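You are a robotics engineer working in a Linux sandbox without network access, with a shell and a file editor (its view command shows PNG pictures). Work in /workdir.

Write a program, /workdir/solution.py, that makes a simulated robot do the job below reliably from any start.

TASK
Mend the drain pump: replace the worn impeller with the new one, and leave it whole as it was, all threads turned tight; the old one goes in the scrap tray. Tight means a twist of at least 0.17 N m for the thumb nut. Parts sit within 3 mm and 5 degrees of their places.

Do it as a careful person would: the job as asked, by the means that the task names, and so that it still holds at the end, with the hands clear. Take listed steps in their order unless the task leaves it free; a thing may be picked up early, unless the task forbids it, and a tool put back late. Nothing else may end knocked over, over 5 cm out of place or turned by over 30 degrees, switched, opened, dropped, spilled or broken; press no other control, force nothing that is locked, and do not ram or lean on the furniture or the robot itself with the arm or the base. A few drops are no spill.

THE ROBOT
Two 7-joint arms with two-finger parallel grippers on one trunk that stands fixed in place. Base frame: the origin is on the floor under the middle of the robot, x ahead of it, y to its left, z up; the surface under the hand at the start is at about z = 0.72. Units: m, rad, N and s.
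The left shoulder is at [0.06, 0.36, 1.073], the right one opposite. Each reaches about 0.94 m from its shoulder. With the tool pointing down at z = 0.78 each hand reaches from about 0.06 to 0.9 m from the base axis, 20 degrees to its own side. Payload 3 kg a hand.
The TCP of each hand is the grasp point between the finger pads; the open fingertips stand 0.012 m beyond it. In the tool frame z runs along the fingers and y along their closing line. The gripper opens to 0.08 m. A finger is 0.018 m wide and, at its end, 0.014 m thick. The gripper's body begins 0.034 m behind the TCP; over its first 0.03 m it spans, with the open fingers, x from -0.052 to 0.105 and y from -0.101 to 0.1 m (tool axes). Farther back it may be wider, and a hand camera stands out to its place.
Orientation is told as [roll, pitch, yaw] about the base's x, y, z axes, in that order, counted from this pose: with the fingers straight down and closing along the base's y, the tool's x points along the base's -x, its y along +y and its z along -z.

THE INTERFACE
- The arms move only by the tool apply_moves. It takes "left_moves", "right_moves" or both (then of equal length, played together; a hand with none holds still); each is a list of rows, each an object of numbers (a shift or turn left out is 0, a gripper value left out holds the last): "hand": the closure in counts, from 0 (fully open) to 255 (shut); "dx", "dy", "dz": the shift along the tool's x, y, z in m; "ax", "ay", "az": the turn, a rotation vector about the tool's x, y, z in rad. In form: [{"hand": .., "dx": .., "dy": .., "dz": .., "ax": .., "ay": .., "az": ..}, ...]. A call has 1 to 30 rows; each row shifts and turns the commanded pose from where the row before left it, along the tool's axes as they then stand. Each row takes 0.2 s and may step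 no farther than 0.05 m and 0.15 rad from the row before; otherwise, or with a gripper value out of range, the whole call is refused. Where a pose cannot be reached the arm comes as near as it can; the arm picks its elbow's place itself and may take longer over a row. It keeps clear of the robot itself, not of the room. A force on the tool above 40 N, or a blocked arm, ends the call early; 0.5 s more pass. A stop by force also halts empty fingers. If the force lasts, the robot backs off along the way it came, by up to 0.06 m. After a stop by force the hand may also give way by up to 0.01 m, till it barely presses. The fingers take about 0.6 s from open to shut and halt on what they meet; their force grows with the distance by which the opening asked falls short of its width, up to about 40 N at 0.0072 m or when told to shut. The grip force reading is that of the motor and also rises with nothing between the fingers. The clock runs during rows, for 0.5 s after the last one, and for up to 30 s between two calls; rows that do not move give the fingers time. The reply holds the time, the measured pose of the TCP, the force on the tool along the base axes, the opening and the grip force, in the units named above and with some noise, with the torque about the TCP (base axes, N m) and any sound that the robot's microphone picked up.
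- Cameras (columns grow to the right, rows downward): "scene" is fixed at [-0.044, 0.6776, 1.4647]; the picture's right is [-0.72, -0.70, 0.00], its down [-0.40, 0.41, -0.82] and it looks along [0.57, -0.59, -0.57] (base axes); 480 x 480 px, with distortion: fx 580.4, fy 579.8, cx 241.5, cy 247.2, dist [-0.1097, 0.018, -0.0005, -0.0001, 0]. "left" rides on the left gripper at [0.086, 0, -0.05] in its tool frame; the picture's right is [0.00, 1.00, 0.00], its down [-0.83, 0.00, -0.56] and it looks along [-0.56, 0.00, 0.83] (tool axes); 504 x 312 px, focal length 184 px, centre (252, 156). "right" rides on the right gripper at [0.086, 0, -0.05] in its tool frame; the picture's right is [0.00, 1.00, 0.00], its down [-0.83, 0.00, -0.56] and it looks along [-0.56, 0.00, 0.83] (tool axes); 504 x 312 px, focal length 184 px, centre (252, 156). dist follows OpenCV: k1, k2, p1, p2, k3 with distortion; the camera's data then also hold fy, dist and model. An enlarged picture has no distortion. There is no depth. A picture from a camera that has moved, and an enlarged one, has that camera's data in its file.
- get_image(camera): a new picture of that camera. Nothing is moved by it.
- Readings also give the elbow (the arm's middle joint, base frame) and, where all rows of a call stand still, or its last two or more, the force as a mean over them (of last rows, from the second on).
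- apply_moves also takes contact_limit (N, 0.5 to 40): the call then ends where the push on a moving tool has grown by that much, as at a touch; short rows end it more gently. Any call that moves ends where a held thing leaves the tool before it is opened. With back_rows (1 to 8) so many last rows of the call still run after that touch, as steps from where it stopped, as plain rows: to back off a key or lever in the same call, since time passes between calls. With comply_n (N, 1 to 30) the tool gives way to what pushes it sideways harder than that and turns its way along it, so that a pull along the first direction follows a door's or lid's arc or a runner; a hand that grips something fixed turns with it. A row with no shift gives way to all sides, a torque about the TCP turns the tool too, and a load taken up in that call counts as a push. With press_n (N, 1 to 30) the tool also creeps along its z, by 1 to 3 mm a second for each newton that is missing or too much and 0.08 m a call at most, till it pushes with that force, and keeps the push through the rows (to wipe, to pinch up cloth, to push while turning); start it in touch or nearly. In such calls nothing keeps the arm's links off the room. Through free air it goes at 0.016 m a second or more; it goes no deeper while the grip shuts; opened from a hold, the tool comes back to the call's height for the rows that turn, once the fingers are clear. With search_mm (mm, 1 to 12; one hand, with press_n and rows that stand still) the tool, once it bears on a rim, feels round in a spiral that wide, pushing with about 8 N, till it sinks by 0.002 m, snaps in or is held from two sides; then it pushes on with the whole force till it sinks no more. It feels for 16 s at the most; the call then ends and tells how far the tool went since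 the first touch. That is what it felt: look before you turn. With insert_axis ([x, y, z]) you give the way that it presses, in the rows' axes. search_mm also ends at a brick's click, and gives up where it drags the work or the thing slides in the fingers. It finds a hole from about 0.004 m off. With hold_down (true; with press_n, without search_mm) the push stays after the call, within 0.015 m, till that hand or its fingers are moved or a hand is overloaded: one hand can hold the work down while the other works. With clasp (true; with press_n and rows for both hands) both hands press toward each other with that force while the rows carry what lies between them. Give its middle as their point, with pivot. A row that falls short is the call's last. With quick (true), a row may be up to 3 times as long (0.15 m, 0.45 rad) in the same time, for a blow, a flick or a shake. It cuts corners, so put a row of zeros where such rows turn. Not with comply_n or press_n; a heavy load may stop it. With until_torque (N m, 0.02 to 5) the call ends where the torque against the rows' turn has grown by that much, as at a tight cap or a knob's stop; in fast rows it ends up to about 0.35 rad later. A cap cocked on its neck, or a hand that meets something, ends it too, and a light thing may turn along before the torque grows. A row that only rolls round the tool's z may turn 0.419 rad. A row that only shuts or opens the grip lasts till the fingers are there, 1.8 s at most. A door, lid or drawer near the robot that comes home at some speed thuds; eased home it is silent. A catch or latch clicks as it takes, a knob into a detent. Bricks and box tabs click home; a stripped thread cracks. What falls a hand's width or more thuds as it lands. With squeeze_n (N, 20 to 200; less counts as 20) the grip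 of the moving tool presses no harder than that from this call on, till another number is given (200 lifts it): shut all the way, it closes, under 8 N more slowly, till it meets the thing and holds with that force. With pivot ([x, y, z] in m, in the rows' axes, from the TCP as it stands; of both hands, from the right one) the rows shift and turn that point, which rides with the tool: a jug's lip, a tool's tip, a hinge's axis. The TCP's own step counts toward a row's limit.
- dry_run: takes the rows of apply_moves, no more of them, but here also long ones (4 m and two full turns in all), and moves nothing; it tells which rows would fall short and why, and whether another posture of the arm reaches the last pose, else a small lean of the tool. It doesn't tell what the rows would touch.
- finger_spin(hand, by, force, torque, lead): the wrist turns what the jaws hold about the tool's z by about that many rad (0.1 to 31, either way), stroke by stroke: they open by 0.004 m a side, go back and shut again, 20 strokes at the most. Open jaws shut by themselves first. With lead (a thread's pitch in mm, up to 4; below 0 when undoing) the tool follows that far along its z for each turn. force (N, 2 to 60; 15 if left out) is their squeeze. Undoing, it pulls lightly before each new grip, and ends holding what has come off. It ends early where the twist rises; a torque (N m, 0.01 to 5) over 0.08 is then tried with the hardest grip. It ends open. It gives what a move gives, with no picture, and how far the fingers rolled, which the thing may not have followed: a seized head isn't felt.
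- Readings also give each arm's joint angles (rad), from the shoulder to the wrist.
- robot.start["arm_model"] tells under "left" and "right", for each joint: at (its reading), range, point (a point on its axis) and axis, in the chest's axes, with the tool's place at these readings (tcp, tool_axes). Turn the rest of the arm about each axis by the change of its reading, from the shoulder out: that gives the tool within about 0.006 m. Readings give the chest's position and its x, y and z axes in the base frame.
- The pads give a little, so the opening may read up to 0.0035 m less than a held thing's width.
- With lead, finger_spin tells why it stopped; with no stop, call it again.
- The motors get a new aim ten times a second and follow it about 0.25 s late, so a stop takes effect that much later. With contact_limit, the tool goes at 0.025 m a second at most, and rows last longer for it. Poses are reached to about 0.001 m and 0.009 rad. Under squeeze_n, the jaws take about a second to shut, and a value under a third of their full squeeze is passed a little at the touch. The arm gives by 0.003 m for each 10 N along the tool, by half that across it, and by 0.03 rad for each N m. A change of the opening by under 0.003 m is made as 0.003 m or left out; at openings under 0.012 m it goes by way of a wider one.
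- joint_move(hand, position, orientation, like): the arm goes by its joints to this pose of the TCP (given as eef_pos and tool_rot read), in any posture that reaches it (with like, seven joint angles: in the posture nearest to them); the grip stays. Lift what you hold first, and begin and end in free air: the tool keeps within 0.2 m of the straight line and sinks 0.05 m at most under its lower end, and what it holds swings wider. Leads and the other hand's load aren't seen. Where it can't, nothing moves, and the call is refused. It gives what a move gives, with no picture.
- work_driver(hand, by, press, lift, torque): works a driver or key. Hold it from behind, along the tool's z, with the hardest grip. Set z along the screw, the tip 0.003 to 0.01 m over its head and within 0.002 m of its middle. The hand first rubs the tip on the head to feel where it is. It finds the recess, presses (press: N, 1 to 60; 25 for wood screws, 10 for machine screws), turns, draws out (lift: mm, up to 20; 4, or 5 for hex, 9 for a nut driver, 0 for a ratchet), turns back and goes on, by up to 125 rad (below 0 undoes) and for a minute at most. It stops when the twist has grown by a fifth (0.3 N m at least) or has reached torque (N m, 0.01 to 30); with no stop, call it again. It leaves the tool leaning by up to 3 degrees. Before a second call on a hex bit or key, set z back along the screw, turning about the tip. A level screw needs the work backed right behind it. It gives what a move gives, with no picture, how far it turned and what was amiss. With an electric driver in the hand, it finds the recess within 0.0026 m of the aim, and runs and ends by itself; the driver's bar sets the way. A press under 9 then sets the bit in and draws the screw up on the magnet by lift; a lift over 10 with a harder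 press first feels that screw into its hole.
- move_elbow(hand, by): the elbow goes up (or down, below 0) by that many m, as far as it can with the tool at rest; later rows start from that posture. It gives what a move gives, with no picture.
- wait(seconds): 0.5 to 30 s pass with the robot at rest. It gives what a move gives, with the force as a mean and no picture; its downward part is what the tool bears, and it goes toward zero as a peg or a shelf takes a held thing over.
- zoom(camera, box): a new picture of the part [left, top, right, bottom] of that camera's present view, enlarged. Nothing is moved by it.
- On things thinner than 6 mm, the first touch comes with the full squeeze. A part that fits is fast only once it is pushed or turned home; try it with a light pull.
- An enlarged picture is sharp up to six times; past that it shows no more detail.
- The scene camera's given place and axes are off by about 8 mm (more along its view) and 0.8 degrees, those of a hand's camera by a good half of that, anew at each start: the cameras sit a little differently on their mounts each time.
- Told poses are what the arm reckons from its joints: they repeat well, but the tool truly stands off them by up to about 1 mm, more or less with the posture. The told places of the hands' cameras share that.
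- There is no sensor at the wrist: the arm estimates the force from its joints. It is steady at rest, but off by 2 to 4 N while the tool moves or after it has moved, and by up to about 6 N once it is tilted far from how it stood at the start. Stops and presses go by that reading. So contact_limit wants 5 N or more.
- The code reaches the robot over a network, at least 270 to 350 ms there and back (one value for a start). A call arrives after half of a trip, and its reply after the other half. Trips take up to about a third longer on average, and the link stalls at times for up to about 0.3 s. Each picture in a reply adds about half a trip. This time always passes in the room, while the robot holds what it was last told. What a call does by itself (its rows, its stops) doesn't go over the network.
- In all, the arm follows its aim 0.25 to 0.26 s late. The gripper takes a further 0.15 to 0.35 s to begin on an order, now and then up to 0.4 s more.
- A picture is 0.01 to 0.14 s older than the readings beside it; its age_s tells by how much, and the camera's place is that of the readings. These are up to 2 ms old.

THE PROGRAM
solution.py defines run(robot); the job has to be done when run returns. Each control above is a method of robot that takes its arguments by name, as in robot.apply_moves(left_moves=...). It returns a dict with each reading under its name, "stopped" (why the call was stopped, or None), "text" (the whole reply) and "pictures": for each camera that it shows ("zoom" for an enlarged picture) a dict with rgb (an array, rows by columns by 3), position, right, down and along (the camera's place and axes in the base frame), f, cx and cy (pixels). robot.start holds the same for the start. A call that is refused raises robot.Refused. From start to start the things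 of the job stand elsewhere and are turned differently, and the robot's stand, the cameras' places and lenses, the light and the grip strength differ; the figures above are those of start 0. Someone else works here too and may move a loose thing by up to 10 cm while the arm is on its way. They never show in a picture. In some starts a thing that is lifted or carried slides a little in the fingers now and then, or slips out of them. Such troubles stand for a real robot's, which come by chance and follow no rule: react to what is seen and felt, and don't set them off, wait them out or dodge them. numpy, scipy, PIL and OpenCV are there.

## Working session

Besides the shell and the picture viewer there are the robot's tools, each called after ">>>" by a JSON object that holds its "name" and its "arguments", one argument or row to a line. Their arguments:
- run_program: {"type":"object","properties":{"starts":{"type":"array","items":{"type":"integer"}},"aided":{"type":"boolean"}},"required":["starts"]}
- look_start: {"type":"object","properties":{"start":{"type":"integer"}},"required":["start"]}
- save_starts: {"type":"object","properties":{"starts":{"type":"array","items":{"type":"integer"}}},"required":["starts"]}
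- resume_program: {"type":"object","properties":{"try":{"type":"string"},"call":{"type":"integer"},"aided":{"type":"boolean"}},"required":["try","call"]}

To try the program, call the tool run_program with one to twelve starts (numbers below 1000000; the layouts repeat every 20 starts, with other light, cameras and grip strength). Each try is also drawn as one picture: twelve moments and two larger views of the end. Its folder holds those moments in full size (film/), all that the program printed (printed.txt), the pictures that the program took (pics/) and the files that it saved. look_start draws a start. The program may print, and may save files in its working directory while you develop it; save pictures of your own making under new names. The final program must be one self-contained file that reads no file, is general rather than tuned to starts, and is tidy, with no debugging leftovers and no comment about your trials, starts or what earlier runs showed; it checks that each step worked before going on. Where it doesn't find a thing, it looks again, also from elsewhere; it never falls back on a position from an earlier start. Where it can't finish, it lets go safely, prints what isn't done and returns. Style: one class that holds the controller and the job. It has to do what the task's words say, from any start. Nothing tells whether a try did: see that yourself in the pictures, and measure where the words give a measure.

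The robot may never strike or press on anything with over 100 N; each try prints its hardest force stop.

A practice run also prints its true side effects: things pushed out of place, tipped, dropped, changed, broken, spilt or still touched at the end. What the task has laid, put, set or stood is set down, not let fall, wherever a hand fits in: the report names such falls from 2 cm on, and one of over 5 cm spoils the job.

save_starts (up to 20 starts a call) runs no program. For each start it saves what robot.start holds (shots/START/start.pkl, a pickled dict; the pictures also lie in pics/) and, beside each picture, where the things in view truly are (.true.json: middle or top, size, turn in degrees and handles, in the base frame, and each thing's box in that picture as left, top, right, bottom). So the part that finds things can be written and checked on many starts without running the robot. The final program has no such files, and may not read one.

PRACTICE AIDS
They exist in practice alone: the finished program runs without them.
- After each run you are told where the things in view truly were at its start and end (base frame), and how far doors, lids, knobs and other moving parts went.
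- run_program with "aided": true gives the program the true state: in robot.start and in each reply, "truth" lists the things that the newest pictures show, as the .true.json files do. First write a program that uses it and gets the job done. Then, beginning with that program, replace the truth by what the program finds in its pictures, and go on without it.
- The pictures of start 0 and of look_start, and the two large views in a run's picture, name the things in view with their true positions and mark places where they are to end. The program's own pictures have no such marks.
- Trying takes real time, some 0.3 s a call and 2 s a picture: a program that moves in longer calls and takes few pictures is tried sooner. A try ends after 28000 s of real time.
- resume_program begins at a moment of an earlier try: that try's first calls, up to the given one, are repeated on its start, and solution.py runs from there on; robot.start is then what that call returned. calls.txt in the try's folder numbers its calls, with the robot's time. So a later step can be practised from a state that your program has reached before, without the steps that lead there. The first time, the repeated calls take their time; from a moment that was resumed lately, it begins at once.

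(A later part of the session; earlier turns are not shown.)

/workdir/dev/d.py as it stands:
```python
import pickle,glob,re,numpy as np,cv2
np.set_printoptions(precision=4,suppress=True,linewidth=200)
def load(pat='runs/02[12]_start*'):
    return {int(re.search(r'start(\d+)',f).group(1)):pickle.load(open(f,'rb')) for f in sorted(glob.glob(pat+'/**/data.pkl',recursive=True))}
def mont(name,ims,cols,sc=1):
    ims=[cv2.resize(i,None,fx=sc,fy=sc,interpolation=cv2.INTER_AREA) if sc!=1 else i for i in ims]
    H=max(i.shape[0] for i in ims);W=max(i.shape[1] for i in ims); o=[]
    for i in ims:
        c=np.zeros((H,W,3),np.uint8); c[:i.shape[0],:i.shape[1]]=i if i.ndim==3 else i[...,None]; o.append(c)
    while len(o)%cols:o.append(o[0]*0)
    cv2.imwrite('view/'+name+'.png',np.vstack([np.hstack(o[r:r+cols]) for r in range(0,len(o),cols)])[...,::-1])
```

```bash
cd /workdir; sed -n 420,830p dev/sol.py
```

```text
        lines = list(shape.get('lines', ()))
        for x, y, radius, bottom, top in shape['drums']:
            away = np.hypot(eye[0] - x, eye[1] - y)
            if away > 2 * radius and top - bottom > 5:
                for a in np.arctan2(eye[1] - y, eye[0] - x) + np.array([-1, 1]) * np.arccos(radius / away):
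                    lines.append([(x + radius * np.cos(a), y + radius * np.sin(a), z) for z in (bottom + 1, top - 1)])
        for start, end in np.array(lines):
            length = np.linalg.norm(end - start)
            points.append(np.linspace(start, end, int(np.clip(0.6 * length / spacing, 2, 20))))
            along.append(np.tile((end - start) / length, (len(points[-1]), 1)))
        points, along = np.vstack(points), np.vstack(along)
        hidden = behind(shape['drums'], points, eye)
        points = origin + points @ attitude.T / 1000
        pixels, seen = self.project(view, points)
        step = self.project(view, points + 1e-4 * along @ attitude.T)[0] - pixels
        normals = step[:, ::-1] * [1, -1] / (np.linalg.norm(step, axis=1, keepdims=True) + 1e-9)
        return points[seen & ~hidden], pixels[seen & ~hidden], normals[seen & ~hidden]

    @staticmethod
    def find_edges(view, pixels, normals, window):
        """How far along each normal the picture's edge lies, and how strong it is."""
        offsets = np.arange(-np.ceil(window) - 1, np.ceil(window) + 1.1, 0.5)
        track = pixels[:, None] + offsets[:, None] * normals[:, None]
        sideways = normals[:, None, ::-1] * [1, -1]
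        profile = np.mean([sample(view['smooth'], track + s * sideways) for s in (-1.2, 0, 1.2)], axis=0)
        slope = np.linalg.norm(profile[:, 2:] - profile[:, :-2], axis=2)
        before, peak, after, offsets = slope[:, :-2], slope[:, 1:-1], slope[:, 2:], offsets[2:-2]
        merit = np.where((peak >= before) & (peak >= after), peak, 0) * np.exp(-(offsets / window) ** 2)
        best = np.arange(len(pixels)), merit.argmax(1)
        between = 0.25 * (after[best] - before[best]) / np.maximum(2 * peak[best] - before[best] - after[best], 1e-6)
        return offsets[best[1]] + np.clip(between, -0.25, 0.25), np.where(merit[best] > 0, peak[best], 0)

    def fit(self, shape, views, origin, attitude, doubt, windows=(2, 1.4, 1, 0.7, 0.6, 0.6), calibrate=False):
        """Move the shape onto the pictures' edges; gives its pose and the share of its outline that was found.

        doubt tells how far off the given pose may be: level, upward, in lean and in yaw.
        With calibrate, the camera's seat on the hand is fitted as well.
        """
        hand = views[0]['hand']
        mount_doubt = np.repeat([0.006, 0.012], 3) if calibrate else np.full(6, 1e-9)
        prior = 1 / np.r_[np.repeat(doubt, [2, 1, 2, 1]), mount_doubt] ** 2
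        total, found = np.r_[np.zeros(6), self.mount[hand] * calibrate], [0.0]
        for window in windows:
            matrix, pull, found = np.diag(prior), -prior * total, []
            for view in views:
                points, pixels, normals = self.outline(shape, view, origin, attitude)
                if len(points) < 12:
                    found.append(0.0)
                    continue
                eye, axes = self.camera(view)
                local = (points - eye) @ axes
                scale = view['f'] / local[:, 2]
                span = max(window * scale.mean() / 1000, 1.5)
                miss, strength = self.find_edges(view, pixels, normals, span)
                found.append(np.mean(np.clip(strength / 0.3, 0, 1) ** 2 * (np.abs(miss) < np.maximum(0.0004 * scale, 0.8))))
                across = np.c_[normals, -(normals * local[:, :2]).sum(1) / local[:, 2]] @ axes.T
                jacobian = np.c_[across, np.cross(points - origin, across),
                                 -across @ axes, -np.cross(points - eye, across) @ axes]
                weight = np.clip(strength / 0.6, 0, 1) ** 2 / (1 + (miss / (0.45 * span)) ** 2) ** 2
                weight *= 20 / len(points) / 0.0002 ** 2
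                matrix += jacobian.T @ (jacobian * weight[:, None])
                pull += jacobian.T @ (weight * miss / scale)
            step = np.linalg.solve(matrix, pull)
            total += step
            origin, attitude = origin + step[:3], turn(step[3:6]) @ attitude
            self.mount[hand] = self.mount[hand] + step[6:]
        return origin, attitude, float(min(found))

    def edge_score(self, view, points, normals):
        """How well the picture's edges run along the points, for each set of points in the leading axes."""
        if 'tensor' not in view:
            eye = self.camera(view)[0]
            millimetre = view['f'] / np.linalg.norm(points.reshape(-1, 3).mean(0) - eye) / 1000
            blur = max(0.3 * millimetre, 0.5)
            gy, gx = np.gradient(cv2.GaussianBlur(view['smooth'], (0, 0), blur), axis=(0, 1))
            tensor = cv2.GaussianBlur(np.dstack([(gx * gx).sum(2), (gx * gy).sum(2), (gy * gy).sum(2)]), (0, 0), blur)
            view['tensor'] = tensor / (tensor[..., :1] + tensor[..., 2:] + (0.5 / max(millimetre, 1.5)) ** 2)
        pixels, seen = self.project(view, points)
        xx, xy, yy = np.moveaxis(sample(view['tensor'].astype(np.float32), pixels), -1, 0)
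        nx, ny = normals.T
        return (seen * ((nx * nx - ny * ny) * (xx - yy) + 4 * nx * ny * xy)).mean(-1)

    def sweep(self, shape, view, origin, attitude, shifts):
        """The origin, shifted by whichever of the shifts suits the picture best."""
        points, _, normals = self.outline(shape, view, origin, attitude)
        if len(points) < 12:
            return origin
        some = slice(None, None, len(points) // 200 + 1)
        return origin + shifts[self.edge_score(view, points[some] + shifts[:, None], normals[some]).argmax()]

    @staticmethod
    def level_shifts(span):
        steps = np.arange(-span, span + 1e-6, 0.001)
        return np.array([(x, y, 0.0) for x in steps for y in steps])

    def sweep_yaw(self, shape, view, origin, yaw):
        yaws, scores = yaw + np.linspace(-0.5, 0.5, 60, endpoint=False) * shape['period'], []
        for candidate in yaws:
            points, _, normals = self.outline(shape, view, origin, turn(candidate * UP))
            scores.append(self.edge_score(view, points, normals) if len(points) else -1)
        return yaws[np.argmax(scores)]

    # The table and what stands on it

    def find_pump(self, view):
        """Where three yellow nuts stand in the pump's triangle: the match, the axis and the yaw."""
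        yellow = cv2.GaussianBlur(self.from_above(view, NUT['seat'] + 0.016)['yellow'], (0, 0), 0.006 / CELL)
        best = (0.0, None, None)
        for yaw in np.radians(np.arange(-60, 60, 5)):
            match = np.min([read_map(yellow, GRID + 0.06 * np.array([np.cos(a), np.sin(a)]))
                            for a in yaw + STUD_ANGLES], axis=0)
            if match.max() > best[0]:
                best = (match.max(), np.r_[GRID.reshape(-1, 2)[match.argmax()], TABLE], yaw)
        return best

    def sightings(self, thing, views):
        """Places where a patch of the thing's colour and size has bare table around it, the likeliest first."""
        maps = [self.from_above(view, thing['waist']) for view in views]
        bare = np.max([m['green'] for m in maps], axis=0)
        patch = np.max([m[thing['colour']] for m in maps], axis=0) * (1 - bare)
        cells = np.stack(np.meshgrid(*[np.arange(-25, 26) * CELL] * 2, indexing='ij'), axis=-1)
        score = np.zeros_like(bare)
        for yaw in np.arange(18) * np.pi / 18 if 'straight' in thing else [0.0]:
            beyond = np.maximum(np.abs(cells @ turn(yaw * UP)[:2, :2]) - thing.get('straight', 0.0), 0)
            edge = np.linalg.norm(beyond, axis=-1) - thing.get('core', thing['radius'])
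            inside, around = edge < -0.002, (edge > 0.002) & (edge < 0.012)
            score = np.maximum(score, cv2.filter2D(patch, -1, inside / inside.sum()) ** 2
                               * cv2.filter2D(bare, -1, around / around.sum()))
        score[(apart(GRID, self.pump['left'][0]) < 0.06) | (self.ground > 0.04)] = 0
        for other in self.things:
            if other is not thing and other['where'] == 'table':
                score[apart(GRID, other['at']) < 0.021] = 0
        if thing['at'] is not None:
            score *= np.clip(1.2 - 1.5 * apart(GRID, thing['at']), 0.6, 1)
        places = []
        while len(places) < 3 and score.max() > 0.25:
            places.append(np.r_[GRID.reshape(-1, 2)[score.argmax()], TABLE])
            score[apart(GRID, places[-1]) < 0.03 + thing['radius'] / 2] = 0
        return places

    def map_table(self, views):
        """Bare table is free; anything large is taken to rise backward from its near edge, like the leaflet.

        The hands stay short of the table's left end, where a wall stands.
        """
        self.free = np.max([self.from_above(view, 0.0)['green'] for view in views], axis=0) > 0.5
        self.leftmost = max(GRID[0, self.free.sum(0) > 20, 1].max(initial=0) - 0.1, 0.45)
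        large = cv2.morphologyEx((~self.free).astype(np.uint8), cv2.MORPH_OPEN, np.ones((37, 37), np.uint8)) > 0
        edge = np.maximum.accumulate(np.where(large, -np.inf, GRID[..., 0]), axis=0)
        slope = np.where(np.isfinite(edge), 0.015 + 1.4 * (GRID[..., 0] - edge), 0.0)
        self.ground = np.where(large, np.minimum(slope, 0.27), 0).astype(np.float32)

    def heights(self, without=None):
        heights = self.ground.copy()
        axis, yaw = self.pump['left']
        body = [(0, 0, 45, 0, 66), (0, 0, 4, 0, 84)] + [(s * x, s * y, r, 0, top) for x, y in STUDS
                                      for s, r, top in ((0.8, 10, 66), (1, 12, 66), (1, 4, 86))]
        solids = [(axis, yaw, body + [(0, 0, 70, 0, 10), (28, -48, 16, 0, 58)])]
        solids += [(t['at'], t['yaw'], t['drums'] + [(0, 0, 1000 * t['radius'], 0, 5)]) for t in self.things
                   if t is not without and t['where'] in ('pump', 'table')]
        for origin, yaw, drums in solids:
            for x, y, radius, _, top in drums:
                covered = apart(GRID, origin + turn(yaw * UP) @ [x, y, 0] / 1000) < radius / 1000 + 0.001
                heights[covered] = np.maximum(heights[covered], origin[2] - TABLE + top / 1000)
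        return heights

    @staticmethod
    def clearance(heights, places, yaws, z, opening):
        """The gripper's sideways distance from anything that reaches up to it, for each place and yaw."""
        fingers = [(rise, radius, [(0.0, s * (opening / 2 + out)) for s in (-1, 1)])
                   for rise, radius, out in ((-0.012, 0.011, 0.007), (0.008, 0.014, 0.022))]
        cos, sin, gaps = np.cos(yaws), np.sin(yaws), []
        for rise, radius, centres in BODY + fingers:
            room = distance_to(heights > max(z + rise - TABLE - 0.001, 0.001))
            gaps += [read_map(room, places[..., :2] + np.stack([-x * cos - y * sin, -x * sin + y * cos], -1)) - radius
                     for x, y in centres]
        return np.min(gaps, axis=0)

    def grip_yaw(self, part, place, liked, choices=None, opening=None):
        """The yaw nearest to the liked one among those that leave the gripper the most room at the part."""
        easy = self.easy_yaw(place)
        yaws = nearest(liked + np.arange(36) * np.pi / 18 if choices is None else choices, easy)
        yaws = yaws[np.abs(yaws - easy) < WRIST_RANGE - 0.2]
        room = self.clearance(self.heights(part), np.tile(place, (len(yaws), 1)), yaws, place[2] + part['grip'],
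                              opening or part['opening'])
        return yaws[np.argmax(np.minimum(room, 0.02) - 0.002 * np.abs(yaws - liked))]

    def parking_place(self, part, hands):
        """A bare spot near the pump that these hands reach, and the yaw at which to set the part down there."""
        heights, axis, places = self.heights(part), self.pump['left'][0], SPOTS
        room = read_map(distance_to(~self.free | (heights > 0.001)), places) - max(part['radius'], 0.025)
        cost = 0.7 * apart(places, axis) + 0.3 * self.routes()[0] + 12 * np.maximum(0.035 - room, 0)
        for thing, gap in ((self.new, 0.11), (self.tray, 0.12)):
            if thing is not part and thing['where'] == 'table':
                cost += 4 * np.maximum(gap + part['radius'] - apart(places, thing['at']), 0)
        awkward = (np.max([self.spare_reach(hand, GRID) for hand in SHOULDER], axis=0) < 0) | (self.ground > 0.08)
        cost += 4 * np.maximum(0.12 - read_map(distance_to(awkward), places), 0)
        cost += 3 * np.maximum(0.1 - self.spare_reach(self.hand, places), 0)
        usable = (room > 0.01) & np.all([self.spare_reach(hand, places) > 0.03 for hand in hands], axis=0)
        if not usable.any():
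            raise RuntimeError(f"there is no room to set the {part['name']} down")
        places, cost, options = places[usable], cost[usable], []
        for yaw in np.radians([0, -45, 45, -90, 90]):
            room = self.clearance(heights, places, np.full(len(places), yaw), TABLE + part['grip'], part['opening'])
            total = cost + 12 * np.maximum(0.025 - room, 0) + 0.04 * abs(yaw)
            total[np.abs(yaw - self.easy_yaw(places)) > WRIST_RANGE - 0.5] = np.inf
            options.append((total.min(), yaw, np.r_[places[total.argmin()], TABLE]))
        _, yaw, place = min(options, key=lambda option: option[0])
        return place, yaw

    def calibrate(self):
        """Circle over the pump to find its axis together with the camera's seat; gives the wide views taken."""
        axis, yaw = self.pump.get(self.hand, self.pump['left'])
        easy, wide = self.easy_yaw(axis), []
        outward = np.r_[axis[:2] - SHOULDER[self.hand], 0] / apart(axis, SHOULDER[self.hand])
        sideways = np.cross(UP, outward)
        views, shape = [], dict(PUMP, bottom=0.075, top=0.7)
        for z, swing, aside in ((0.97, 0, 0.04), (0.97, 2.1, 0), (0.89, 1.05, 0), (0.89, -1.05, 0), (0.97, -2.1, -0.03)):
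            self.move(np.r_[axis[:2], z] + aside * sideways, easy + swing * SIDE[self.hand], opening=0.08)
            views.append(self.close_up(shape, axis, 0.014))
            if z > 0.9:
                wide.append(self.wide_view())
        attitude = turn(yaw * UP)
        seen = [self.sweep(PUMP, view, axis, attitude, self.level_shifts(0.026))[:2] for view in views]
        layout = np.vstack([np.c_[np.eye(2), -view['tool'][:2, :2]] for view in views])
        guess = np.linalg.lstsq(layout, np.concatenate(seen), rcond=None)[0]
        self.mount[self.hand][:3] += CAMERA_AXES.T @ [*guess[2:], 0]
        axis, attitude, found = self.fit(PUMP, views, np.r_[guess[:2], TABLE], attitude, (0.01, 0.0002, 1e-4, 0.05),
                                         (5, 5, 4, 4, 3, 3, 2, 2, 1.5, 1.2, 1, 0.8, 0.6, 0.6, 0.6), calibrate=True)
        self.pump[self.hand] = (axis, heading(attitude))
        return wide if found > 0.42 else None

    def survey(self):
        views, best = [], (0.0, None, None)
        for x, left_y, right_y in ((0.48, 0.28, -0.2), (0.6, 0.16, -0.3), (0.42, 0.45, 0.0)):
            for hand, y in (('right', right_y), ('left', left_y))[::1 if right_y < 0 else -1]:
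                self.hand = hand
                self.move([x, y, 1.08], 0.0, pitch=0.42, opening=0.08)
            for hand in ('right', 'left'):
                self.hand = hand
                views.append(self.wide_view())
                best = max(best, self.find_pump(views[-1]), key=lambda result: result[0])
            if best[0] > 0.35:
                break
        else:
            raise RuntimeError('the pump is not to be seen')
        self.pump['left'] = best[1:]
        self.map_table(views)
        self.hand = 'right'
        for hand in ('left', 'right'):
            self.use(hand)
            self.move([*self.pump['left'][0][:2], 1.04], self.easy_yaw(self.pump['left'][0]))
            wide = self.calibrate() or self.calibrate()
            if not wide:
                raise RuntimeError('the pump cannot be measured')
            views += wide
        self.map_table(views)
        for part in self.nuts + self.stack + [self.worn]:
            part['hand'] = self.nut_hand(part) if 'stud' in part else 'left'
            part.update(where='pump', at=self.seat_of(part), yaw=self.pump[part['hand']][1])
        for thing in (self.tray, self.new):
            places = self.sightings(thing, views) or next(self.search(thing), None)
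            if places is None:
                raise RuntimeError(f"the {thing['name']} is not to be seen")
            thing.update(where='table', at=np.reshape(places, (-1, 3))[0])

    def search(self, thing):
        """Look for the thing from one place after another, and yield each place where it may be."""
        centre = self.pump['left'][0] if thing['at'] is None else thing['at']
        for shift, yaw in (((0.05, 0), 0), ((0, 0.12), -1), ((0, -0.12), 1), ((0.15, 0), 0), ((0, 0.25), 0), ((0, -0.25), 0)):
            place = np.minimum(centre[:2] + shift, [np.inf, self.leftmost - 0.04])
            if not self.held and self.spare_reach(self.hand, place) < 0:
                self.use(max(SHOULDER, key=lambda hand: self.spare_reach(hand, place)))
            offset = place - SHOULDER[self.hand]
            place = SHOULDER[self.hand] + offset * np.clip(1, *np.array([0.36, 0.72]) / np.linalg.norm(offset))
            views = []
            for swing in (0.7, -0.7):
                self.travel(place, np.clip(yaw + swing, *self.easy_yaw(place) + np.array([-2.4, 2.4])), 1.0)
                views.append(self.wide_view())
            yield from self.sightings(thing, views)

    # Handling the parts

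    def seat_of(self, part):
        axis, yaw = self.pump[part['hand']]
        out = [*STUDS[part['stud']], 0] if 'stud' in part else np.zeros(3)
        return axis + turn(yaw * UP) @ out / 1000 + part['seat'] * UP

    def nut_yaw(self, nut, hand):
        """The yaw at which the camera points away from the cover's spout."""
        axis, yaw = self.pump[hand]
        return nearest(yaw + STUD_ANGLES[nut['stud']] + np.pi, self.easy_yaw(axis, hand))

    def nut_hand(self, nut):
        def comfort(hand):
            place = self.seat_of(dict(nut, hand=hand))
            wrist = WRIST_RANGE - 0.62 - abs(self.nut_yaw(nut, hand) - self.easy_yaw(place, hand))
            return min(wrist / 4, 3 * self.spare_reach(hand, place), 0.02) + 0.001 * SIDE[hand]
        return max(SHOULDER, key=comfort)

    def measure(self, part, yaw):
        """Look at the part from high and from low; ends just over it and gives the yaw to grip at, or None."""
        at, views = part['at'].copy(), []
        fixed = part['where'] == 'pump'
        enough = 0.38 if fixed else 0.5
        self.travel(at, yaw, max(at[2] + part['grip'] + 0.14, CARRY), part['opening'])
        views.append(self.close_up(part, at, 0.012 if fixed else 0.017))
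        round_shape = dict(part, lines=(), rings=[ring for ring in part['rings'] if ring[:2] == (0, 0)])
        if not fixed:
            at = self.sweep(round_shape, views[0], at, np.eye(3), self.level_shifts(0.014))
        elif 'home' in part:
            at = self.sweep(round_shape, views[0], at, np.eye(3), np.arange(0, part['entry'] + 0.002, 0.0005)[:, None] * UP)
        z = at[2]
        doubt = (0.0007 if fixed else 0.003, 0.0005, 1e-4, 0.03 if 'period' in part else 1e-4)
        if 'period' in part:
            at = self.fit(round_shape, views, at, np.eye(3), doubt)[0]
            part['yaw'] = self.sweep_yaw(part, views[0], at, part['yaw'])
        at, attitude, found = self.fit(part, views, at, turn(part['yaw'] * UP), doubt)
        if found < enough:
            return None
        flats = heading(attitude) + np.pi / 12 + np.arange(12) * np.pi / 6 if part is self.worn or part is self.new else None
        if not fixed:
            yaw = self.grip_yaw(part, at, yaw, flats)
        elif flats is not None:
            yaw = nearest(flats[0], yaw, np.pi / 6)
        if abs(yaw - self.angles()[2]) > 0.05:
            self.move([*at[:2], self.tcp()[2]], yaw)
        self.move(at + max(part['height'] + 0.025, part['grip'] + 0.02) * UP, yaw, exact=True)
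        views.append(self.close_up(part, at, 0.004))
        at, attitude, found = self.fit(part, views, np.r_[at[:2], z], attitude, doubt)
        if found < enough:
            return None
        part.update(at=at, yaw=heading(attitude))
        return yaw

    def grasp(self, part, yaw, z):
        """Come down on the measured part, shut the fingers and note how it sits in them."""
        if apart(self.tcp(), part['at']) > 0.0004:
            self.move([*part['at'][:2], self.tcp()[2]], yaw, exact=True)
        if self.feel_down(z, 10, 0.003):
            raise LookupError(f"the hand met something on its way down to the {part['name']}")
        self.send([{'hand': 255}] + STILL, squeeze_n=part['squeeze'])
        if abs(self.width() - part['width']) > 0.002:
            self.open(part['opening'])
            raise LookupError(f"the {part['name']} is not between the fingers")
        self.held = part
        self.note_hold(part, 0.0003)

    def note_hold(self, part, height_doubt):
        tcp, tool = self.tcp(), tool_axes(self.angles())
        at = part['at'] - tool[:, 1] * (tool[:, 1] @ (part['at'] - tcp))
        view = self.close_up(part, at, 0.006)
        attitude = turn(part['yaw'] * UP)
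        at, attitude, _ = self.fit(part, [view], at, attitude, (0.0003, height_doubt, 1e-4, 0.05 if 'period' in part else 1e-4))
        part.update(at=at, yaw=heading(attitude), offset=tool.T @ (at - tcp), attitude=tool.T @ attitude)
        part['first_look'] = self.look_at_hold(part, view)

    def look_at_hold(self, part, view):
        """The held part's offset and attitude in the tool's axes as this view alone shows them."""
        at, attitude = view['tcp'] + view['tool'] @ part['offset'], view['tool'] @ part['attitude']
        at, attitude, found = self.fit(part, [view], at, attitude, (0.001, 0.001, 0.02, 0.03 if 'period' in part else 1e-4))
        return view['tool'].T @ (at - view['tcp']), view['tool'].T @ attitude, found

    def hold_is_unchanged(self, part):
        view = self.close_up(part, self.tcp() + tool_axes(self.angles()) @ part['offset'], 0.006)
        offset, attitude, found = self.look_at_hold(part, view)
        first_offset, first_attitude, first_found = part['first_look']
        slide, ray = offset - first_offset, offset - CAMERA_AT
        slide -= 0.6 * ray * (slide @ ray) / (ray @ ray)
        return (np.linalg.norm(slide) < 0.0007 and found > 0.6 * first_found
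                and np.linalg.norm(attitude[:, 2] - first_attitude[:, 2]) < 0.03)

    def tcp_for(self, part, foot, yaw):
        return foot - tool_axes([0, 0, yaw]) @ part['offset']

    def take_out(self, part):
        self.use(part['hand'])
        liked = self.nut_yaw(part, self.hand) if 'stud' in part else 0.0
        yaw = self.measure(part, liked)
        if yaw is None:
            if 'home' in part:
                part['where'] = 'lost'
            raise LookupError(f"the {part['name']} is not to be seen in the pump")
        if 'stud' in part:
            return self.unscrew(part, yaw)
        self.grasp(part, yaw, part['at'][2] + part['grip'])
        part.setdefault('home', (np.r_[part['at'][:2], TABLE + part['seat']], part['yaw']))
        part['where'] = 'hand'
        if not self.pull_up(part['entry'] + 0.012):
            self.open(part['opening'])
            part['where'] = 'pump'
            raise LookupError(f"the {part['name']} did not come out")

    def floor_at(self, place):
        return np.r_[place[:2], TABLE + TRAY['floor'] * (apart(place, self.tray['at']) < TRAY['straight'][0])]

    def pick_up(self, part):
        def places():
            yield part['at']
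            yield from self.search(part)

        for place in places():
            self.use(max(SHOULDER, key=lambda hand: min(self.spare_reach(hand, place), 0.02) + 0.01 * (hand == part['hand'])))
            if self.spare_reach(self.hand, place) < 0:
                continue
            known = part['at']
            part['at'] = self.floor_at(place)
            yaw = None
            if part['where'] != 'lost' or 'leans' not in part:
                yaw = self.measure(part, self.grip_yaw(part, part['at'], part['last_yaw']))
            if yaw is None and 'leans' in part and self.stand_up(part):
```

```bash
cd /workdir; sed -n 830,1210p dev/sol.py
```

```text
            if yaw is None and 'leans' in part and self.stand_up(part):
                yaw = self.measure(part, self.grip_yaw(part, part['at'], part['last_yaw']))
            if yaw is not None:
                part['where'] = 'table'
                self.grasp(part, yaw, self.floor_at(part['at'])[2] + part['grip'])
                part['where'] = 'hand'
                return
            part['at'] = known
        raise RuntimeError(f"the {part['name']} is not to be found")

    def set_down(self, part, place, yaw):
        z = place[2] + hang(part, tool_axes([0, 0, yaw]))
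        touched = self.feel_down(z + 0.014, 8, 0.005) or self.feel_down(z - 0.008, 6)
        if not touched or self.tcp()[2] > z + 0.012:
            return False
        tool = tool_axes(self.angles())
        part.update(where='table', at=np.r_[(self.tcp() + tool @ part['offset'])[:2], place[2]],
                    yaw=heading(tool @ part['attitude']), last_yaw=yaw)
        self.open(part['opening'])
        self.rise(CARRY)
        return True

    def park(self, part, hands=()):
        for _ in range(4):
            place, yaw = self.parking_place(part, {self.hand, *hands})
            self.travel(place, yaw)
            if self.set_down(part, place, yaw):
                return True
            self.free &= apart(GRID, place) > 0.03
        raise RuntimeError(f"the {part['name']} cannot be set down")

    def find_tray(self):
        """Look for the tray again; tells how far it is from where it was thought to be."""
        tray = self.tray
        place = next(iter(self.sightings(tray, [self.wide_view()])), None)
        if place is None:
            place = next(self.search(tray), None)
        if place is None:
            raise RuntimeError('the scrap tray is not to be seen')
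        moved, tray['at'] = apart(place, tray['at']), place
        return moved

    def fell_into_tray(self, part):
        """Whether the lost part lies in the tray so that the fingers cannot take it again."""
        middle = self.floor_at(self.tray['at'])
        pose = self.how_it_lies(dict(part, at=middle)) if apart(part['at'], middle) < TRAY['radius'] else None
        if pose is None:
            return False
        part['at'] = self.floor_at(pose[0])
        return lean(pose[1]) > 0.2 or apart(pose[0], middle) > 0.012

    def scrap(self, part):
        tray = self.tray
        for _ in range(3):
            if self.spare_reach(self.hand, tray['at']) < 0:
                part['hand'] = 'left' if self.hand == 'right' else 'right'
                return False
            yaw = self.grip_yaw(part, tray['at'] + 0.03 * UP, 0.0)
            self.travel(tray['at'], yaw, 0.88)
            if self.find_tray() < 0.02 and self.set_down(part, tray['at'] + tray['floor'] * UP, yaw):
                part['where'] = 'tray'
                if self.find_tray() > 0.025:
                    raise LookupError('the scrap tray has moved')
                return True
        return False

    def lower_into_seat(self, part, foot, yaw, entry):
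        """Bring the part down to its seat, trying a little to each side where it bears on a rim."""
        self.travel(foot, yaw)
        above = self.tcp_for(part, foot + (entry + 0.004) * UP, yaw)
        if part is self.stack[0]:
            self.move(above + 0.03 * UP, yaw, exact=True)
            if self.feel_down(above[2], 8, 0.002):
                return False
        self.move(above, yaw, exact=True)
        if not self.hold_is_unchanged(part):
            return False
        seated = above[2] - entry - 0.004
        for radius, direction in [(0, 0)] + [(r, a) for r in (0.0008, 0.0017) for a in np.radians([0, 180, 90, 270])]:
            if radius:
                self.move(above + radius * np.array([np.cos(yaw + direction), np.sin(yaw + direction), 0]), yaw, exact=True)
            self.feel_down(seated - 0.008, min(part['push'], 12), 0.0008)
            if part['push'] > 12 and self.tcp()[2] < seated + 0.006:
                self.feel_down(seated - 0.003 - part['push'] / 2200, part['push'], 0.0008)
            if self.tcp()[2] < seated + part.get('engaged', max(0.003, entry - 0.005)):
                return True
            self.pull_up(above[2] - self.tcp()[2])
            if not self.hold_is_unchanged(part):
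                break
        return False

    def stands_proud(self, part, foot):
        """How far above this foot the released part is seen to stand, or None if it is not seen there."""
        view = self.close_up(dict(part, height=self.tcp()[2] - foot[2] - 0.02), foot, 0.006)
        attitude = turn(part['yaw'] * UP)
        at = self.sweep(part, view, foot, attitude, np.arange(-0.002, part['entry'], 0.0005)[:, None] * UP)
        at, _, found = self.fit(part, [view], at, attitude, (0.0002, 0.003, 1e-4, 0.05 if 'period' in part else 1e-4))
        return at[2] - foot[2] if found > 0.38 else None

    def refit(self, part):
        if self.hand != part['hand']:
            return False
        if 'stud' in part:
            return self.screw_on(part)
        foot, home_yaw = part['home']
        yaw = nearest(self.angles()[2] + home_yaw - heading(tool_axes(self.angles()) @ part['attitude']), 0.0,
                      part.get('period', np.pi))
        if not self.lower_into_seat(part, foot, yaw, part['entry']):
            return False
        part.update(where='pump', at=foot, yaw=home_yaw)
        proud = max(self.tcp()[2] - self.tcp_for(part, foot, yaw)[2], 0)
        self.open(part['opening'])
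        for force in (25, 31, 36, None):
            self.move(foot + (proud + part['height'] + 0.022) * UP, yaw, opening=part['opening'])
            proud = self.stands_proud(part, foot)
            if proud is not None and proud < 0.0014:
                return True
            if proud is None or force is None or 'tamp' not in part:
                break
            opening, height = part['tamp']
            self.move(self.tcp(), yaw, opening=opening, exact=True)
            self.feel_down(foot[2] + height + 0.011 - force / 2200, force, 0.0007)
        raise LookupError(f"the {part['name']} did not go home")

    # Parts that have fallen over

    def how_it_lies(self, part):
        """Try every way in which the part can rest; gives the foot and attitude that suit the pictures, or None."""
        shape = dict(part, lines=(), rings=part['rings'] + part.get('underside', []))
        place, shifts, views, poses = part['at'], self.level_shifts(0.024)[::2], [], []
        for swing in (-1, 1):
            self.travel(place, self.easy_yaw(place) + swing, 0.88, 0.08)
            views.append(self.close_up(part, place, 0.028))
        for tilt in np.radians(part['leans']):
            guesses = []
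            for way in np.arange(48 if 0 < tilt < 3 else 1) * np.pi / 24:
                attitude = turn(way * UP) @ turn([0, tilt, 0])
                foot = np.r_[place[:2] - attitude[:2, 2] * part['height'] / 2, place[2] + depth(part, tilt)]
                outlines = [(view, *self.outline(shape, view, foot, attitude)) for view in views]
                score = sum((self.edge_score(view, points[::3] + shifts[:, None], normals[::3])
                             for view, points, _, normals in outlines if len(points) >= 12), np.zeros(len(shifts)))
                guesses.append((score.max(), foot + shifts[score.argmax()], attitude))
            _, foot, attitude = max(guesses, key=lambda guess: guess[0])
            foot, attitude, found = self.fit(shape, views, foot, attitude, (0.003, 0.0007, 0.02, 0.3))
            poses.append(((found - 0.5) * len(self.outline(shape, views[1], foot, attitude)[0]), foot, attitude))
        evidence, *pose = max(poses, key=lambda pose: pose[0])
        return pose if evidence > 0 else None

    def turning_place(self, part):
        """A spot with room for the hand to lean to and fro, and the yaw at which it does so."""
        heights, places = self.heights(part), SPOTS
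        low, high, options = distance_to(heights > 0.001), distance_to(heights > 0.05), []
        spare = self.spare_reach(self.hand, places)
        usable = ((read_map(distance_to(~self.free), places) > 0.05) & (spare > 0.03)
                  & (np.abs(apart(places, SHOULDER[self.hand]) - 0.52) < 0.09))
        for side in (-1, 1):
            yaws = self.easy_yaw(places) + SIDE[self.hand] * np.pi / 4 + side * np.pi / 3
            ahead = np.c_[np.cos(yaws), np.sin(yaws)]
            room = np.min([read_map(gaps, places + out * ahead) for gaps, out in ((low, -0.02), (low, 0.05), (high, 0.17))], axis=0)
            room[~usable | (places[:, 1] + 0.2 * ahead[:, 1] > self.leftmost)] = 0
            merit = np.minimum(room, 0.12) + 0.1 * np.minimum(spare, 0.13) - 0.02 * apart(places, part['at'])
            best = merit.argmax()
            options.append((merit[best], room[best], np.r_[places[best], TABLE], yaws[best]))
        _, room, place, yaw = max(options, key=lambda option: option[0])
        if room < 0.105:
            raise RuntimeError(f"there is no room to stand the {part['name']} up")
        return place, yaw

    def lower_leaning(self, goal, yaw, pitch):
        self.move(goal + 0.08 * UP, yaw, pitch)
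        self.now = self.robot.move_elbow(hand=self.hand, by=0.3)
        self.move(goal + 0.03 * UP, yaw, pitch, exact=True)
        self.move(goal, yaw, pitch)

    def tip_up(self, part, foot, attitude):
        """Take the part across its axis and set it down more nearly upright.

        That needs its top toward the camera; a part that can only be taken the other way is set down turned round.
        """
        tilt, pinch = lean(attitude), foot + part['pinch'] * attitude[:, 2]
        place, facing = self.turning_place(part)
        goal, opening = np.r_[pinch[:2], max(pinch[2], part['at'][2] + LOWEST)], 2 * part['radius'] + 0.014
        yaws = np.arctan2(-attitude[1, 2], -attitude[0, 2]) + np.array([0, np.pi]) if tilt < 2.9 else None
        yaw = self.grip_yaw(part, goal - part['grip'] * UP, facing if yaws is None else yaws[0], yaws, opening)
        pitch = LEAN[0] if tilt > 1.2 and apart(goal, place) < 0.03 and abs(yaw - facing) < 0.5 else 0.0
        self.travel(goal, yaw, 0.88, opening)
        self.lower_leaning(goal, yaw, pitch)
        self.send([{'hand': 255}] + STILL, squeeze_n=min(part['squeeze'], 30))
        if abs(self.width() - 2 * part['radius']) > 0.004:
            raise LookupError(f"the fallen {part['name']} is not between the fingers")
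        tool = tool_axes(self.angles())
        part.update(offset=tool.T @ (foot - self.tcp()), attitude=tool.T @ attitude)
        self.held = part
        self.move(goal + 0.04 * UP, yaw, pitch)
        pitch = min(np.linspace(0, LEAN[1], 22), key=lambda pitch: lean(tool_axes([0, pitch, 0]) @ part['attitude']))
        if not pitch:
            easy = self.easy_yaw(place)
            facing = np.clip(nearest(facing + np.pi, easy), easy - 2.4, easy + 2.4)
        self.travel(place, facing)
        tool = tool_axes([0, pitch, facing])
        self.lower_leaning(place + max(hang(part, tool) + 0.001, LOWEST) * UP, facing, pitch)
        part['at'] = self.floor_at(self.tcp() + tool @ (part['offset'] + part['attitude'][:, 2] * part['height'] / 2))
        self.open(opening)
        self.move(place + 0.1 * UP, facing, pitch, opening=0.08)

    def stand_up(self, part):
        """See that the part stands on its foot; tells whether it was found at all."""
        for attempt in range(6):
            pose = self.how_it_lies(part)
            if pose is None and not attempt:
                return False
            if pose is None:
                break
            part.update(where='lost', at=self.floor_at(pose[0] + pose[1][:, 2] * part['height'] / 2))
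            if lean(pose[1]) < 0.2:
                return True
            self.tip_up(part, *pose)
        raise LookupError(f"the {part['name']} is not back on its foot")

    # The thumb nuts

    def strokes(self, count, way, squeeze, press=0.0):
        """Turn the nut stroke by stroke, clockwise for a positive way; ends gripping it."""
        back = [{'hand': closure(0.033)}] + [{'az': -way * STROKE, 'dz': -press / 3}] * 3
        forth = [{'hand': 255}] + [{'az': way * STROKE, 'dz': press / 3}] * 3
        if self.send([{'dz': press}] + (back + forth) * count + [{'dz': -press}] + STILL, squeeze_n=squeeze):
            raise LookupError('the hand was stopped while turning a nut')

    def centre_on(self, nut, way):
        foot, yaw = nut['home']
        self.open(0.033)
        self.move(foot + nut['turning'] * UP, yaw - 1.5 * way * STROKE, exact=True)

    def comes_off(self):
        """Pull lightly on the gripped nut; tells whether it followed freely, and otherwise lets go of it."""
        z = self.tcp()[2]
        self.send([{'hand': 255}] + [{'dz': -0.001}] * 3 + STILL, squeeze_n=NUT['squeeze'])
        if self.tcp()[2] > z + 0.0017 and self.now[self.hand + '_contact_force'][2] > -7:
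            return True
        self.send([{'hand': closure(0.033)}, {'dz': 0.003}])
        return False

    def unscrew(self, nut, yaw):
        self.grasp(nut, yaw, nut['at'][2] + nut['turning'])
        nut.setdefault('home', (np.r_[nut['at'][:2], TABLE + nut['seat']], yaw))
        self.centre_on(nut, -1)
        for done in range(0, 75, 3):
            self.strokes(3, -1, 200 if done % 39 == 0 else nut['squeeze'])
            nut['strokes'] = nut.get('strokes', 0) + 3
            if self.comes_off():
                break
        else:
            raise RuntimeError(f"{nut['name']} does not come off")
        self.held = nut
        nut.update(where='hand', at=np.r_[nut['at'][:2], self.tcp()[2] - 0.0175])
        self.note_hold(nut, 0.002)
        self.pull_up(0.014)

    def screw_on(self, nut):
        foot, yaw = nut['home']
        if not self.lower_into_seat(nut, foot + 0.006 * UP, yaw - 1.5 * STROKE, 0.007):
            return False
        self.held = None
        nut.update(where='pump', at=foot)
        for press in (0.001, 0.002, 0.003):
            self.strokes(3, 1, 20, press)
            self.strokes(3, 1, 20, press)
            if not self.comes_off():
                break
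            self.feel_down(self.tcp()[2] - 0.003, 8)
        else:
            self.held = nut
            nut['where'] = 'hand'
            self.pull_up(0.014)
            return False
        self.centre_on(nut, 1)
        for _ in range(3, min(nut['strokes'], 45), 3):
            self.strokes(3, 1, 20)
        self.open(nut['opening'])
        return True

    def tighten(self, nut):
        """Turn on with a firm grip until the wrist has felt the twist twice, then see that the nut is right down."""
        foot, yaw = nut['home']
        self.use(nut['hand'])
        if np.linalg.norm(self.tcp() - foot - nut['turning'] * UP) > 0.003:
            self.travel(foot, yaw, opening=nut['opening'])
            self.move(foot + 0.04 * UP, yaw, exact=True)
            self.feel_down(foot[2] + nut['turning'], 10, 0.003)
        felt = 0
        for _ in range(5):
            self.centre_on(nut, 1)
            self.strokes(3, 1, 36)
            self.centre_on(nut, -1)
            self.now = self.robot.finger_spin(hand=self.hand, by=0.8, torque=TIGHT, force=36, lead=1.0)
            felt += any(word in (self.now['stopped'] or '') for word in ('twist', 'too hard'))
            if felt == 2:
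                break
        self.move(foot + 0.04 * UP, yaw, opening=nut['opening'])
        proud = self.stands_proud(nut, foot)
        if proud is None or proud > 0.0012:
            raise LookupError(f"{nut['name']} is not down on the cover")
        if not felt:
            print(f"The twist of {nut['name']} could not be felt.")

    # The job

    def persist(self, action, *arguments):
        """Do a step; after a mishap, clear the hand and begin the step again."""
        for _ in range(12):
            try:
                return action(*arguments)
            except LookupError as mishap:
                print(f'Trying again: {mishap}.')
                if not self.held:
                    self.open(min(max(self.width() + 0.012, 0.033), 0.08))
                    self.rise(CARRY)
        raise RuntimeError('a step failed again and again')

    def bring(self, part, deliver):
        """Take the part from wherever it is and deliver it; if that fails, set it down for a fresh grip."""
        if part['where'] == 'pump':
            self.take_out(part)
        elif part is not self.held:
            self.pick_up(part)
        if part['where'] != 'hand' or not deliver(part):
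            self.park(part, [part['hand']])
            raise LookupError(f"the {part['name']} has to be gripped anew")

    def swap_out_worn(self):
        def comfort(hand):
            at_pump, at_tray = self.spare_reach(hand, self.pump[hand][0]), self.spare_reach(hand, self.tray['at'])
            return min(4 * at_pump, at_tray, 0.12) + 0.001 * SIDE[hand]

        if 'home' not in self.worn:
            self.worn['hand'] = max(SHOULDER, key=comfort)
            self.worn['at'] = self.seat_of(self.worn)
        if self.worn['where'] != 'lost' or not self.fell_into_tray(self.worn):
            self.bring(self.worn, self.scrap)

    def fit_new(self):
        shaft = self.stack[-1]['home'][0]
        self.new.update(hand=self.stack[-1]['hand'], home=(np.r_[shaft[:2], TABLE + self.new['seat']], self.worn['home'][1]))
        self.bring(self.new, self.refit)

    def steps(self):
        steps = [('find the pump, the new impeller and the scrap tray', self.survey)]
        steps += [(f"take off {part['name']}", self.bring, part, self.park) for part in self.nuts + self.stack]
        steps += [('scrap the worn impeller', self.swap_out_worn), ('fit the new impeller', self.fit_new)]
        steps += [(f"refit {part['name']}", self.bring, part, self.refit) for part in self.stack[::-1] + self.nuts]
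        steps += [(f"tighten {nut['name']}", self.tighten, nut) for nut in self.nuts[::-1]]
        return steps

    def withdraw(self):
        """Set down whatever is still held and take the hand away."""
        try:
            if self.held:
                self.park(self.held)
            elif self.width() < 0.03:
                self.open(0.04)
            if self.pump:
                self.rest()
        except (LookupError, RuntimeError, self.robot.Refused) as trouble:
            print(f'The hand could not be cleared: {trouble}.')

    def run(self):
        steps = self.steps()
        try:
            while steps:
                self.persist(*steps[0][1:])
                steps.pop(0)
            print('The pump is mended.')
        except (LookupError, RuntimeError, self.robot.Refused) as trouble:
            print(f'Stopped: {trouble}. Not done: ' + '; '.join(step[0] for step in steps) + '.')
        self.withdraw()


def run(robot):
    PumpRepair(robot).run()
```

```bash
cd /workdir; cat dev/tail.py dev/x6.py dev/e.py; cat /tmp/chk.py; ls runs | tail -20
```

```text
# ---- development logging
import pickle, sys, time, traceback
LOG = open('log.txt', 'w')
def say(*a):
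    print(*a, file=LOG, flush=True)
def r3(v, k=1000, n=1):
    return np.round(np.array(v, float) * k, n).tolist()
class Dev(PumpRepair):
    def __init__(s, robot):
        PumpRepair.__init__(s, robot); s.saved = []; s.truth = {}; s.depth = 0; s.calls = 0; s.npic = 0
        outer = s
        class Proxy:
            Refused = robot.Refused
            def __getattr__(self, name):
                f = getattr(robot, name)
                def call(**k):
                    r = f(**k); outer.calls += 1
                    t = r.get('truth')
                    if isinstance(t, dict): t = t['things']
                    if t is not None and name in ('zoom', 'get_image'): outer.truth = t
                    extra = [l for l in r['text'].split('\n') if l.startswith(('heard', 'stopped', 'fingers rolled'))]
                    if extra and name not in ('zoom', 'get_image'):
                        h = outer.hand
                        say('      !', '#%d' % outer.calls, name, ' | '.join(extra)[:130], r[h + '_eef_pos'], r[h + '_contact_force'], r[h + '_width'])
                    if name == 'finger_spin' or 'left the tool' in (r.get('stopped') or ''):
                        if name != 'finger_spin': robot.wait(seconds=1.5); outer.calls += 1
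                        for cam in (outer.hand,) if name == 'finger_spin' else (outer.hand, 'scene'):
                            t = robot.get_image(camera=cam).get('truth') or []; outer.calls += 1
                            if isinstance(t, dict): t = t['things']
                            nm = 'nut' if name == 'finger_spin' else outer.held['name'].split()[1 if ' ' in outer.held['name'] else 0] if outer.held else '?'
                            say('        truth', [(x['centre'], x['yaw'], x['tilt']) for x in t if nm in x['name'] and 'centre' in x and (name != 'finger_spin' or apart(x['centre'], r[h + '_eef_pos']) < 0.02)])
                    return r
                return call
        s.robot = Proxy()
    def view(s, picture):
        v = super().view(picture); s.npic += 1; v['n'] = s.npic; v['call'] = s.calls; v['truth'] = s.truth
        s.saved.append({k: (picture['rgb'] if k == 'rgb' else x) for k, x in v.items() if k != 'smooth'})
        return v
    def fit(s, shape, views, origin, attitude, doubt, *a, **k):
        o, A, q = super().fit(shape, views, origin, attitude, doubt, *a, **k)
        who = sys._getframe(1).f_code.co_name
        s.saved[views[-1]['n'] - 1].setdefault('fits', []).append(dict(name=shape.get('name', 'pump'), who=who, views=[v['n'] for v in views], o0=origin, A0=attitude, doubt=doubt, o=o, A=A, q=q))
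        tr = [t for t in views[-1]['truth'] if 'centre' in t and apart(t['centre'], o) < 0.025 and t['name'].split()[-1] in shape.get('name', '')]
        say('      fit', who, 'pic', views[-1]['n'], '#%d' % views[-1]['call'], r3(o), 'd', r3(o - origin, n=2), 'yaw %.1f lean %.1f q %.2f' % (np.degrees(heading(A)), np.degrees(lean(A)), q),
            [(t['centre'], t['yaw'], t['tilt']) for t in tr[:1]] or '')
        return o, A, q
    def steps(s):
        def wrap(name, f):
            def g(*a):
                say('==', name, 't', s.now['time'], '#%d' % s.calls)
                pickle.dump({k: v for k, v in s.__dict__.items() if k not in ('robot', 'saved', 'now', 'truth')}, open('state_%d.pkl' % s.calls, 'wb')) if 0 else None
                return f(*a)
            return g
        return [(n, wrap(n, f), *a) for n, f, *a in super().steps()]
def trace(name):
    f = getattr(PumpRepair, name)
    def g(s, *a, **k):
        try:
            r = f(s, *a, **k)
        except Exception as e:
            say('   ', name, 'raised', repr(e), '#%d' % s.calls); raise
        h = s.hand
        short = lambda x: x['name'] if isinstance(x, dict) and 'name' in x else r3(x, 1, 4) if isinstance(x, (np.ndarray, float)) or isinstance(x, list) and len(x) == 3 and isinstance(x[0], float) else '..' if isinstance(x, (list, dict)) and len(str(x)) > 150 else x
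        say('   ', name, h, [short(x) for x in a], '->', short(r), 'tcp', r3(s.tcp()), 'yaw %.1f' % np.degrees(s.angles()[2]), 'F', s.now[h + '_contact_force'], 'w', s.width(), 'g', s.now[h + '_gripper_force'], ('q ' + str(r3(s.now[h + '_joint angles'], 1, 2))) if name in ('travel', 'move') else '',
            ('off ' + str(r3(s.held['offset'], n=2))) if name in ('note_hold',) else '')
        return r
    setattr(Dev, name, g)
for n in TRACE if 'TRACE' in globals() else ('note_hold', 'feel_down', 'hold_is_unchanged', 'stands_proud', 'parking_place', 'sightings', 'set_down', 'unscrew', 'screw_on', 'pull_up', 'travel', 'comes_off', 'turning_place', 'tip_up', 'stand_up'):
    trace(n)
def run(robot):
    d = Dev(robot)
    try:
        d.run()
    except Exception:
        traceback.print_exc(file=sys.stdout); say(traceback.format_exc())
    say('end', d.now['time'], 'pics', d.npic, 'cpu %.0f' % time.process_time())
    for v in d.saved:
        v['rgb'] = cv2.imencode('.jpg', v['rgb'], [1, 97, cv2.IMWRITE_JPEG_SAMPLING_FACTOR, cv2.IMWRITE_JPEG_SAMPLING_FACTOR_444])[1]
    pickle.dump(dict(views=d.saved, mount=d.mount, pump=d.pump, free=d.free, ground=d.ground, greenness=d.greenness, things=d.things), open('data.pkl', 'wb'))

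class Dropper(Dev):
    def __init__(s, robot):
        super().__init__(robot)
        s.rng = np.random.default_rng(int(abs(np.sum(robot.start['pictures']['left']['rgb'][::7, ::7].astype(int)))))
        s.todo = set(PLAN(s.rng))
    def carry(s, place, yaw, z):
        part = s.held; who = sys._getframe(3).f_code.co_name
        key = (part['name'].split()[1] if 'nut' in part['name'] else part['name'], who)
        if key not in s.todo:
            return PumpRepair.carry(s, place, yaw, z)
        way = s.low_way(place, yaw, z); r = apart(way, s.pump['left'][0])
        ok = np.flatnonzero(r > 0.085 + part['radius'])
        if not len(ok): return PumpRepair.carry(s, place, yaw, z)
        s.todo.discard(key)
        p = way[s.rng.choice(ok)]
        if who == 'scrap' and s.rng.random() < 0.5: p = way[-s.rng.integers(1, 5)]
        PumpRepair.carry(s, p[:3], p[5], 0.0)
        tilt = 0.0 if part['name'] in ('cover', 'wear plate') else s.rng.uniform(0.5, 0.85)
        top = s.tcp(); 
        if s.clearance(s.heights(), top[None], np.array([p[5]]), top[2] - 0.03, 0.06)[0] < 0.04: top[2] = max(top[2], 0.83)
        if tilt:
            s.rise(top[2] + 0.01)
            try: s.move(s.tcp(), p[5], tilt)
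            except RuntimeError: pass
        s.held = None
        s.send([{'hand': closure(part['width'] + 0.012)}] + STILL * 3)
        here = s.tcp()
        s.move(here + 0.05 * UP, p[5], tilt); s.move(s.tcp(), p[5])
        t = s.robot.get_image(camera='scene').get('truth') or []
        if isinstance(t, dict): t = t['things']
        say('  DROP', key, r3(here), 'tilt %.2f' % tilt, [(x['centre'], x['tilt']) for x in t if part['name'].split()[1 if ' ' in part['name'] else 0] in x['name'] and 'centre' in x and apart(x['centre'], here) < 0.13], '#%d' % s.calls)
        s.held = part
        s.send([{'hand': 255}] + STILL)
        raise RuntimeError('drop not noticed')
def PLAN(rng):
    plan = [('worn impeller', 'scrap'), ('new impeller', 'lower_into_seat')]
    rest = [(n, w) for n in ('nut', 'strainer', 'shaft cap', 'cover', 'wear plate') for w in ('park', 'lower_into_seat')]
    return plan + [rest[i] for i in rng.choice(len(rest), 3, replace=False, p=np.repeat([2, 3, 3, 1, 1], 2) / 20)]
Dev = Dropper
import os; os.chdir("/workdir")
from d import *
import importlib, sol
from sol import *
class R: start={}
def run_data(pat):
    out={}
    for f in sorted(glob.glob('runs/'+pat+'/data.pkl')):
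        d=pickle.load(open(f,'rb')); j=PumpRepair(R); j.mount=d['mount']; j.pump=d['pump']; j.greenness=d['greenness']; j.free=d['free']; j.ground=d['ground']
        j.V={v['n']:v for v in d['views']}; j.T=d['things']; out[f.split('/')[1]]=j
    return out
def V(j,n):
    v=dict(j.V[n]); v.pop('tensor',None); rgb=cv2.imdecode(v['rgb'],1).astype(np.float32); v['rgb']=rgb; v['smooth']=cv2.GaussianBlur(np.sqrt(rgb+10),(0,0),0.8); return v
def SH(name):
    return {'pump':PUMP,'cover':COVER,'strainer':STRAINER,'wear plate':PLATE,'shaft cap':CAP,'worn impeller':WORN,'new impeller':IMPELLER}.get(name,NUT)
def draw(j,v,shape=None,o=None,A=None,sc=1,crop=None):
    im=cv2.resize(v['rgb'],None,fx=sc,fy=sc,interpolation=cv2.INTER_CUBIC).clip(0,255).astype(np.uint8)
    if shape is not None:
        p,px,n=j.outline(shape,v,o,A); q=(px+0.5)*sc-0.5
        for a in q: cv2.circle(im,(int(round(a[0]*16)),int(round(a[1]*16))),14,(255,0,255),-1,cv2.LINE_AA,4)
        if crop and len(q):
            lo=np.maximum(q.min(0)-crop,0).astype(int); hi=(q.max(0)+crop).astype(int); im=im[lo[1]:hi[1],lo[0]:hi[0]]
    return np.ascontiguousarray(im[::-1,::-1])
def drawfit(j,n,k=-1,**kw):
    v=V(j,n); f=v.get('fits',[None])[k]
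    im=draw(j,v,SH(f['name']),f['o'],f['A'],**kw) if f else draw(j,v,**kw)
    cv2.putText(im,str(n),(3,14),0,0.5,(255,255,0),1); return im
def fitsz(ims,w,h):
    return [cv2.resize(i,None,fx=min(w/i.shape[1],h/i.shape[0]),fy=min(w/i.shape[1],h/i.shape[0]),interpolation=cv2.INTER_AREA) for i in ims]
import pickle,runpy,os
os.chdir('/tmp')
m=runpy.run_path('/workdir/solution.py')
class R:
    start=pickle.load(open('/workdir/shots/0/start.pkl','rb')); Refused=ValueError
d=m['Dev'](R()); print(d.todo)
042_start22
043_start22
044_start22
045_start22
046_start40
046_start41
046_start42
046_start43
046_start45
046_start47
046_start51
046_start55
047_start40
047_start41
047_start42
047_start43
047_start45
047_start47
047_start51
047_start55
```

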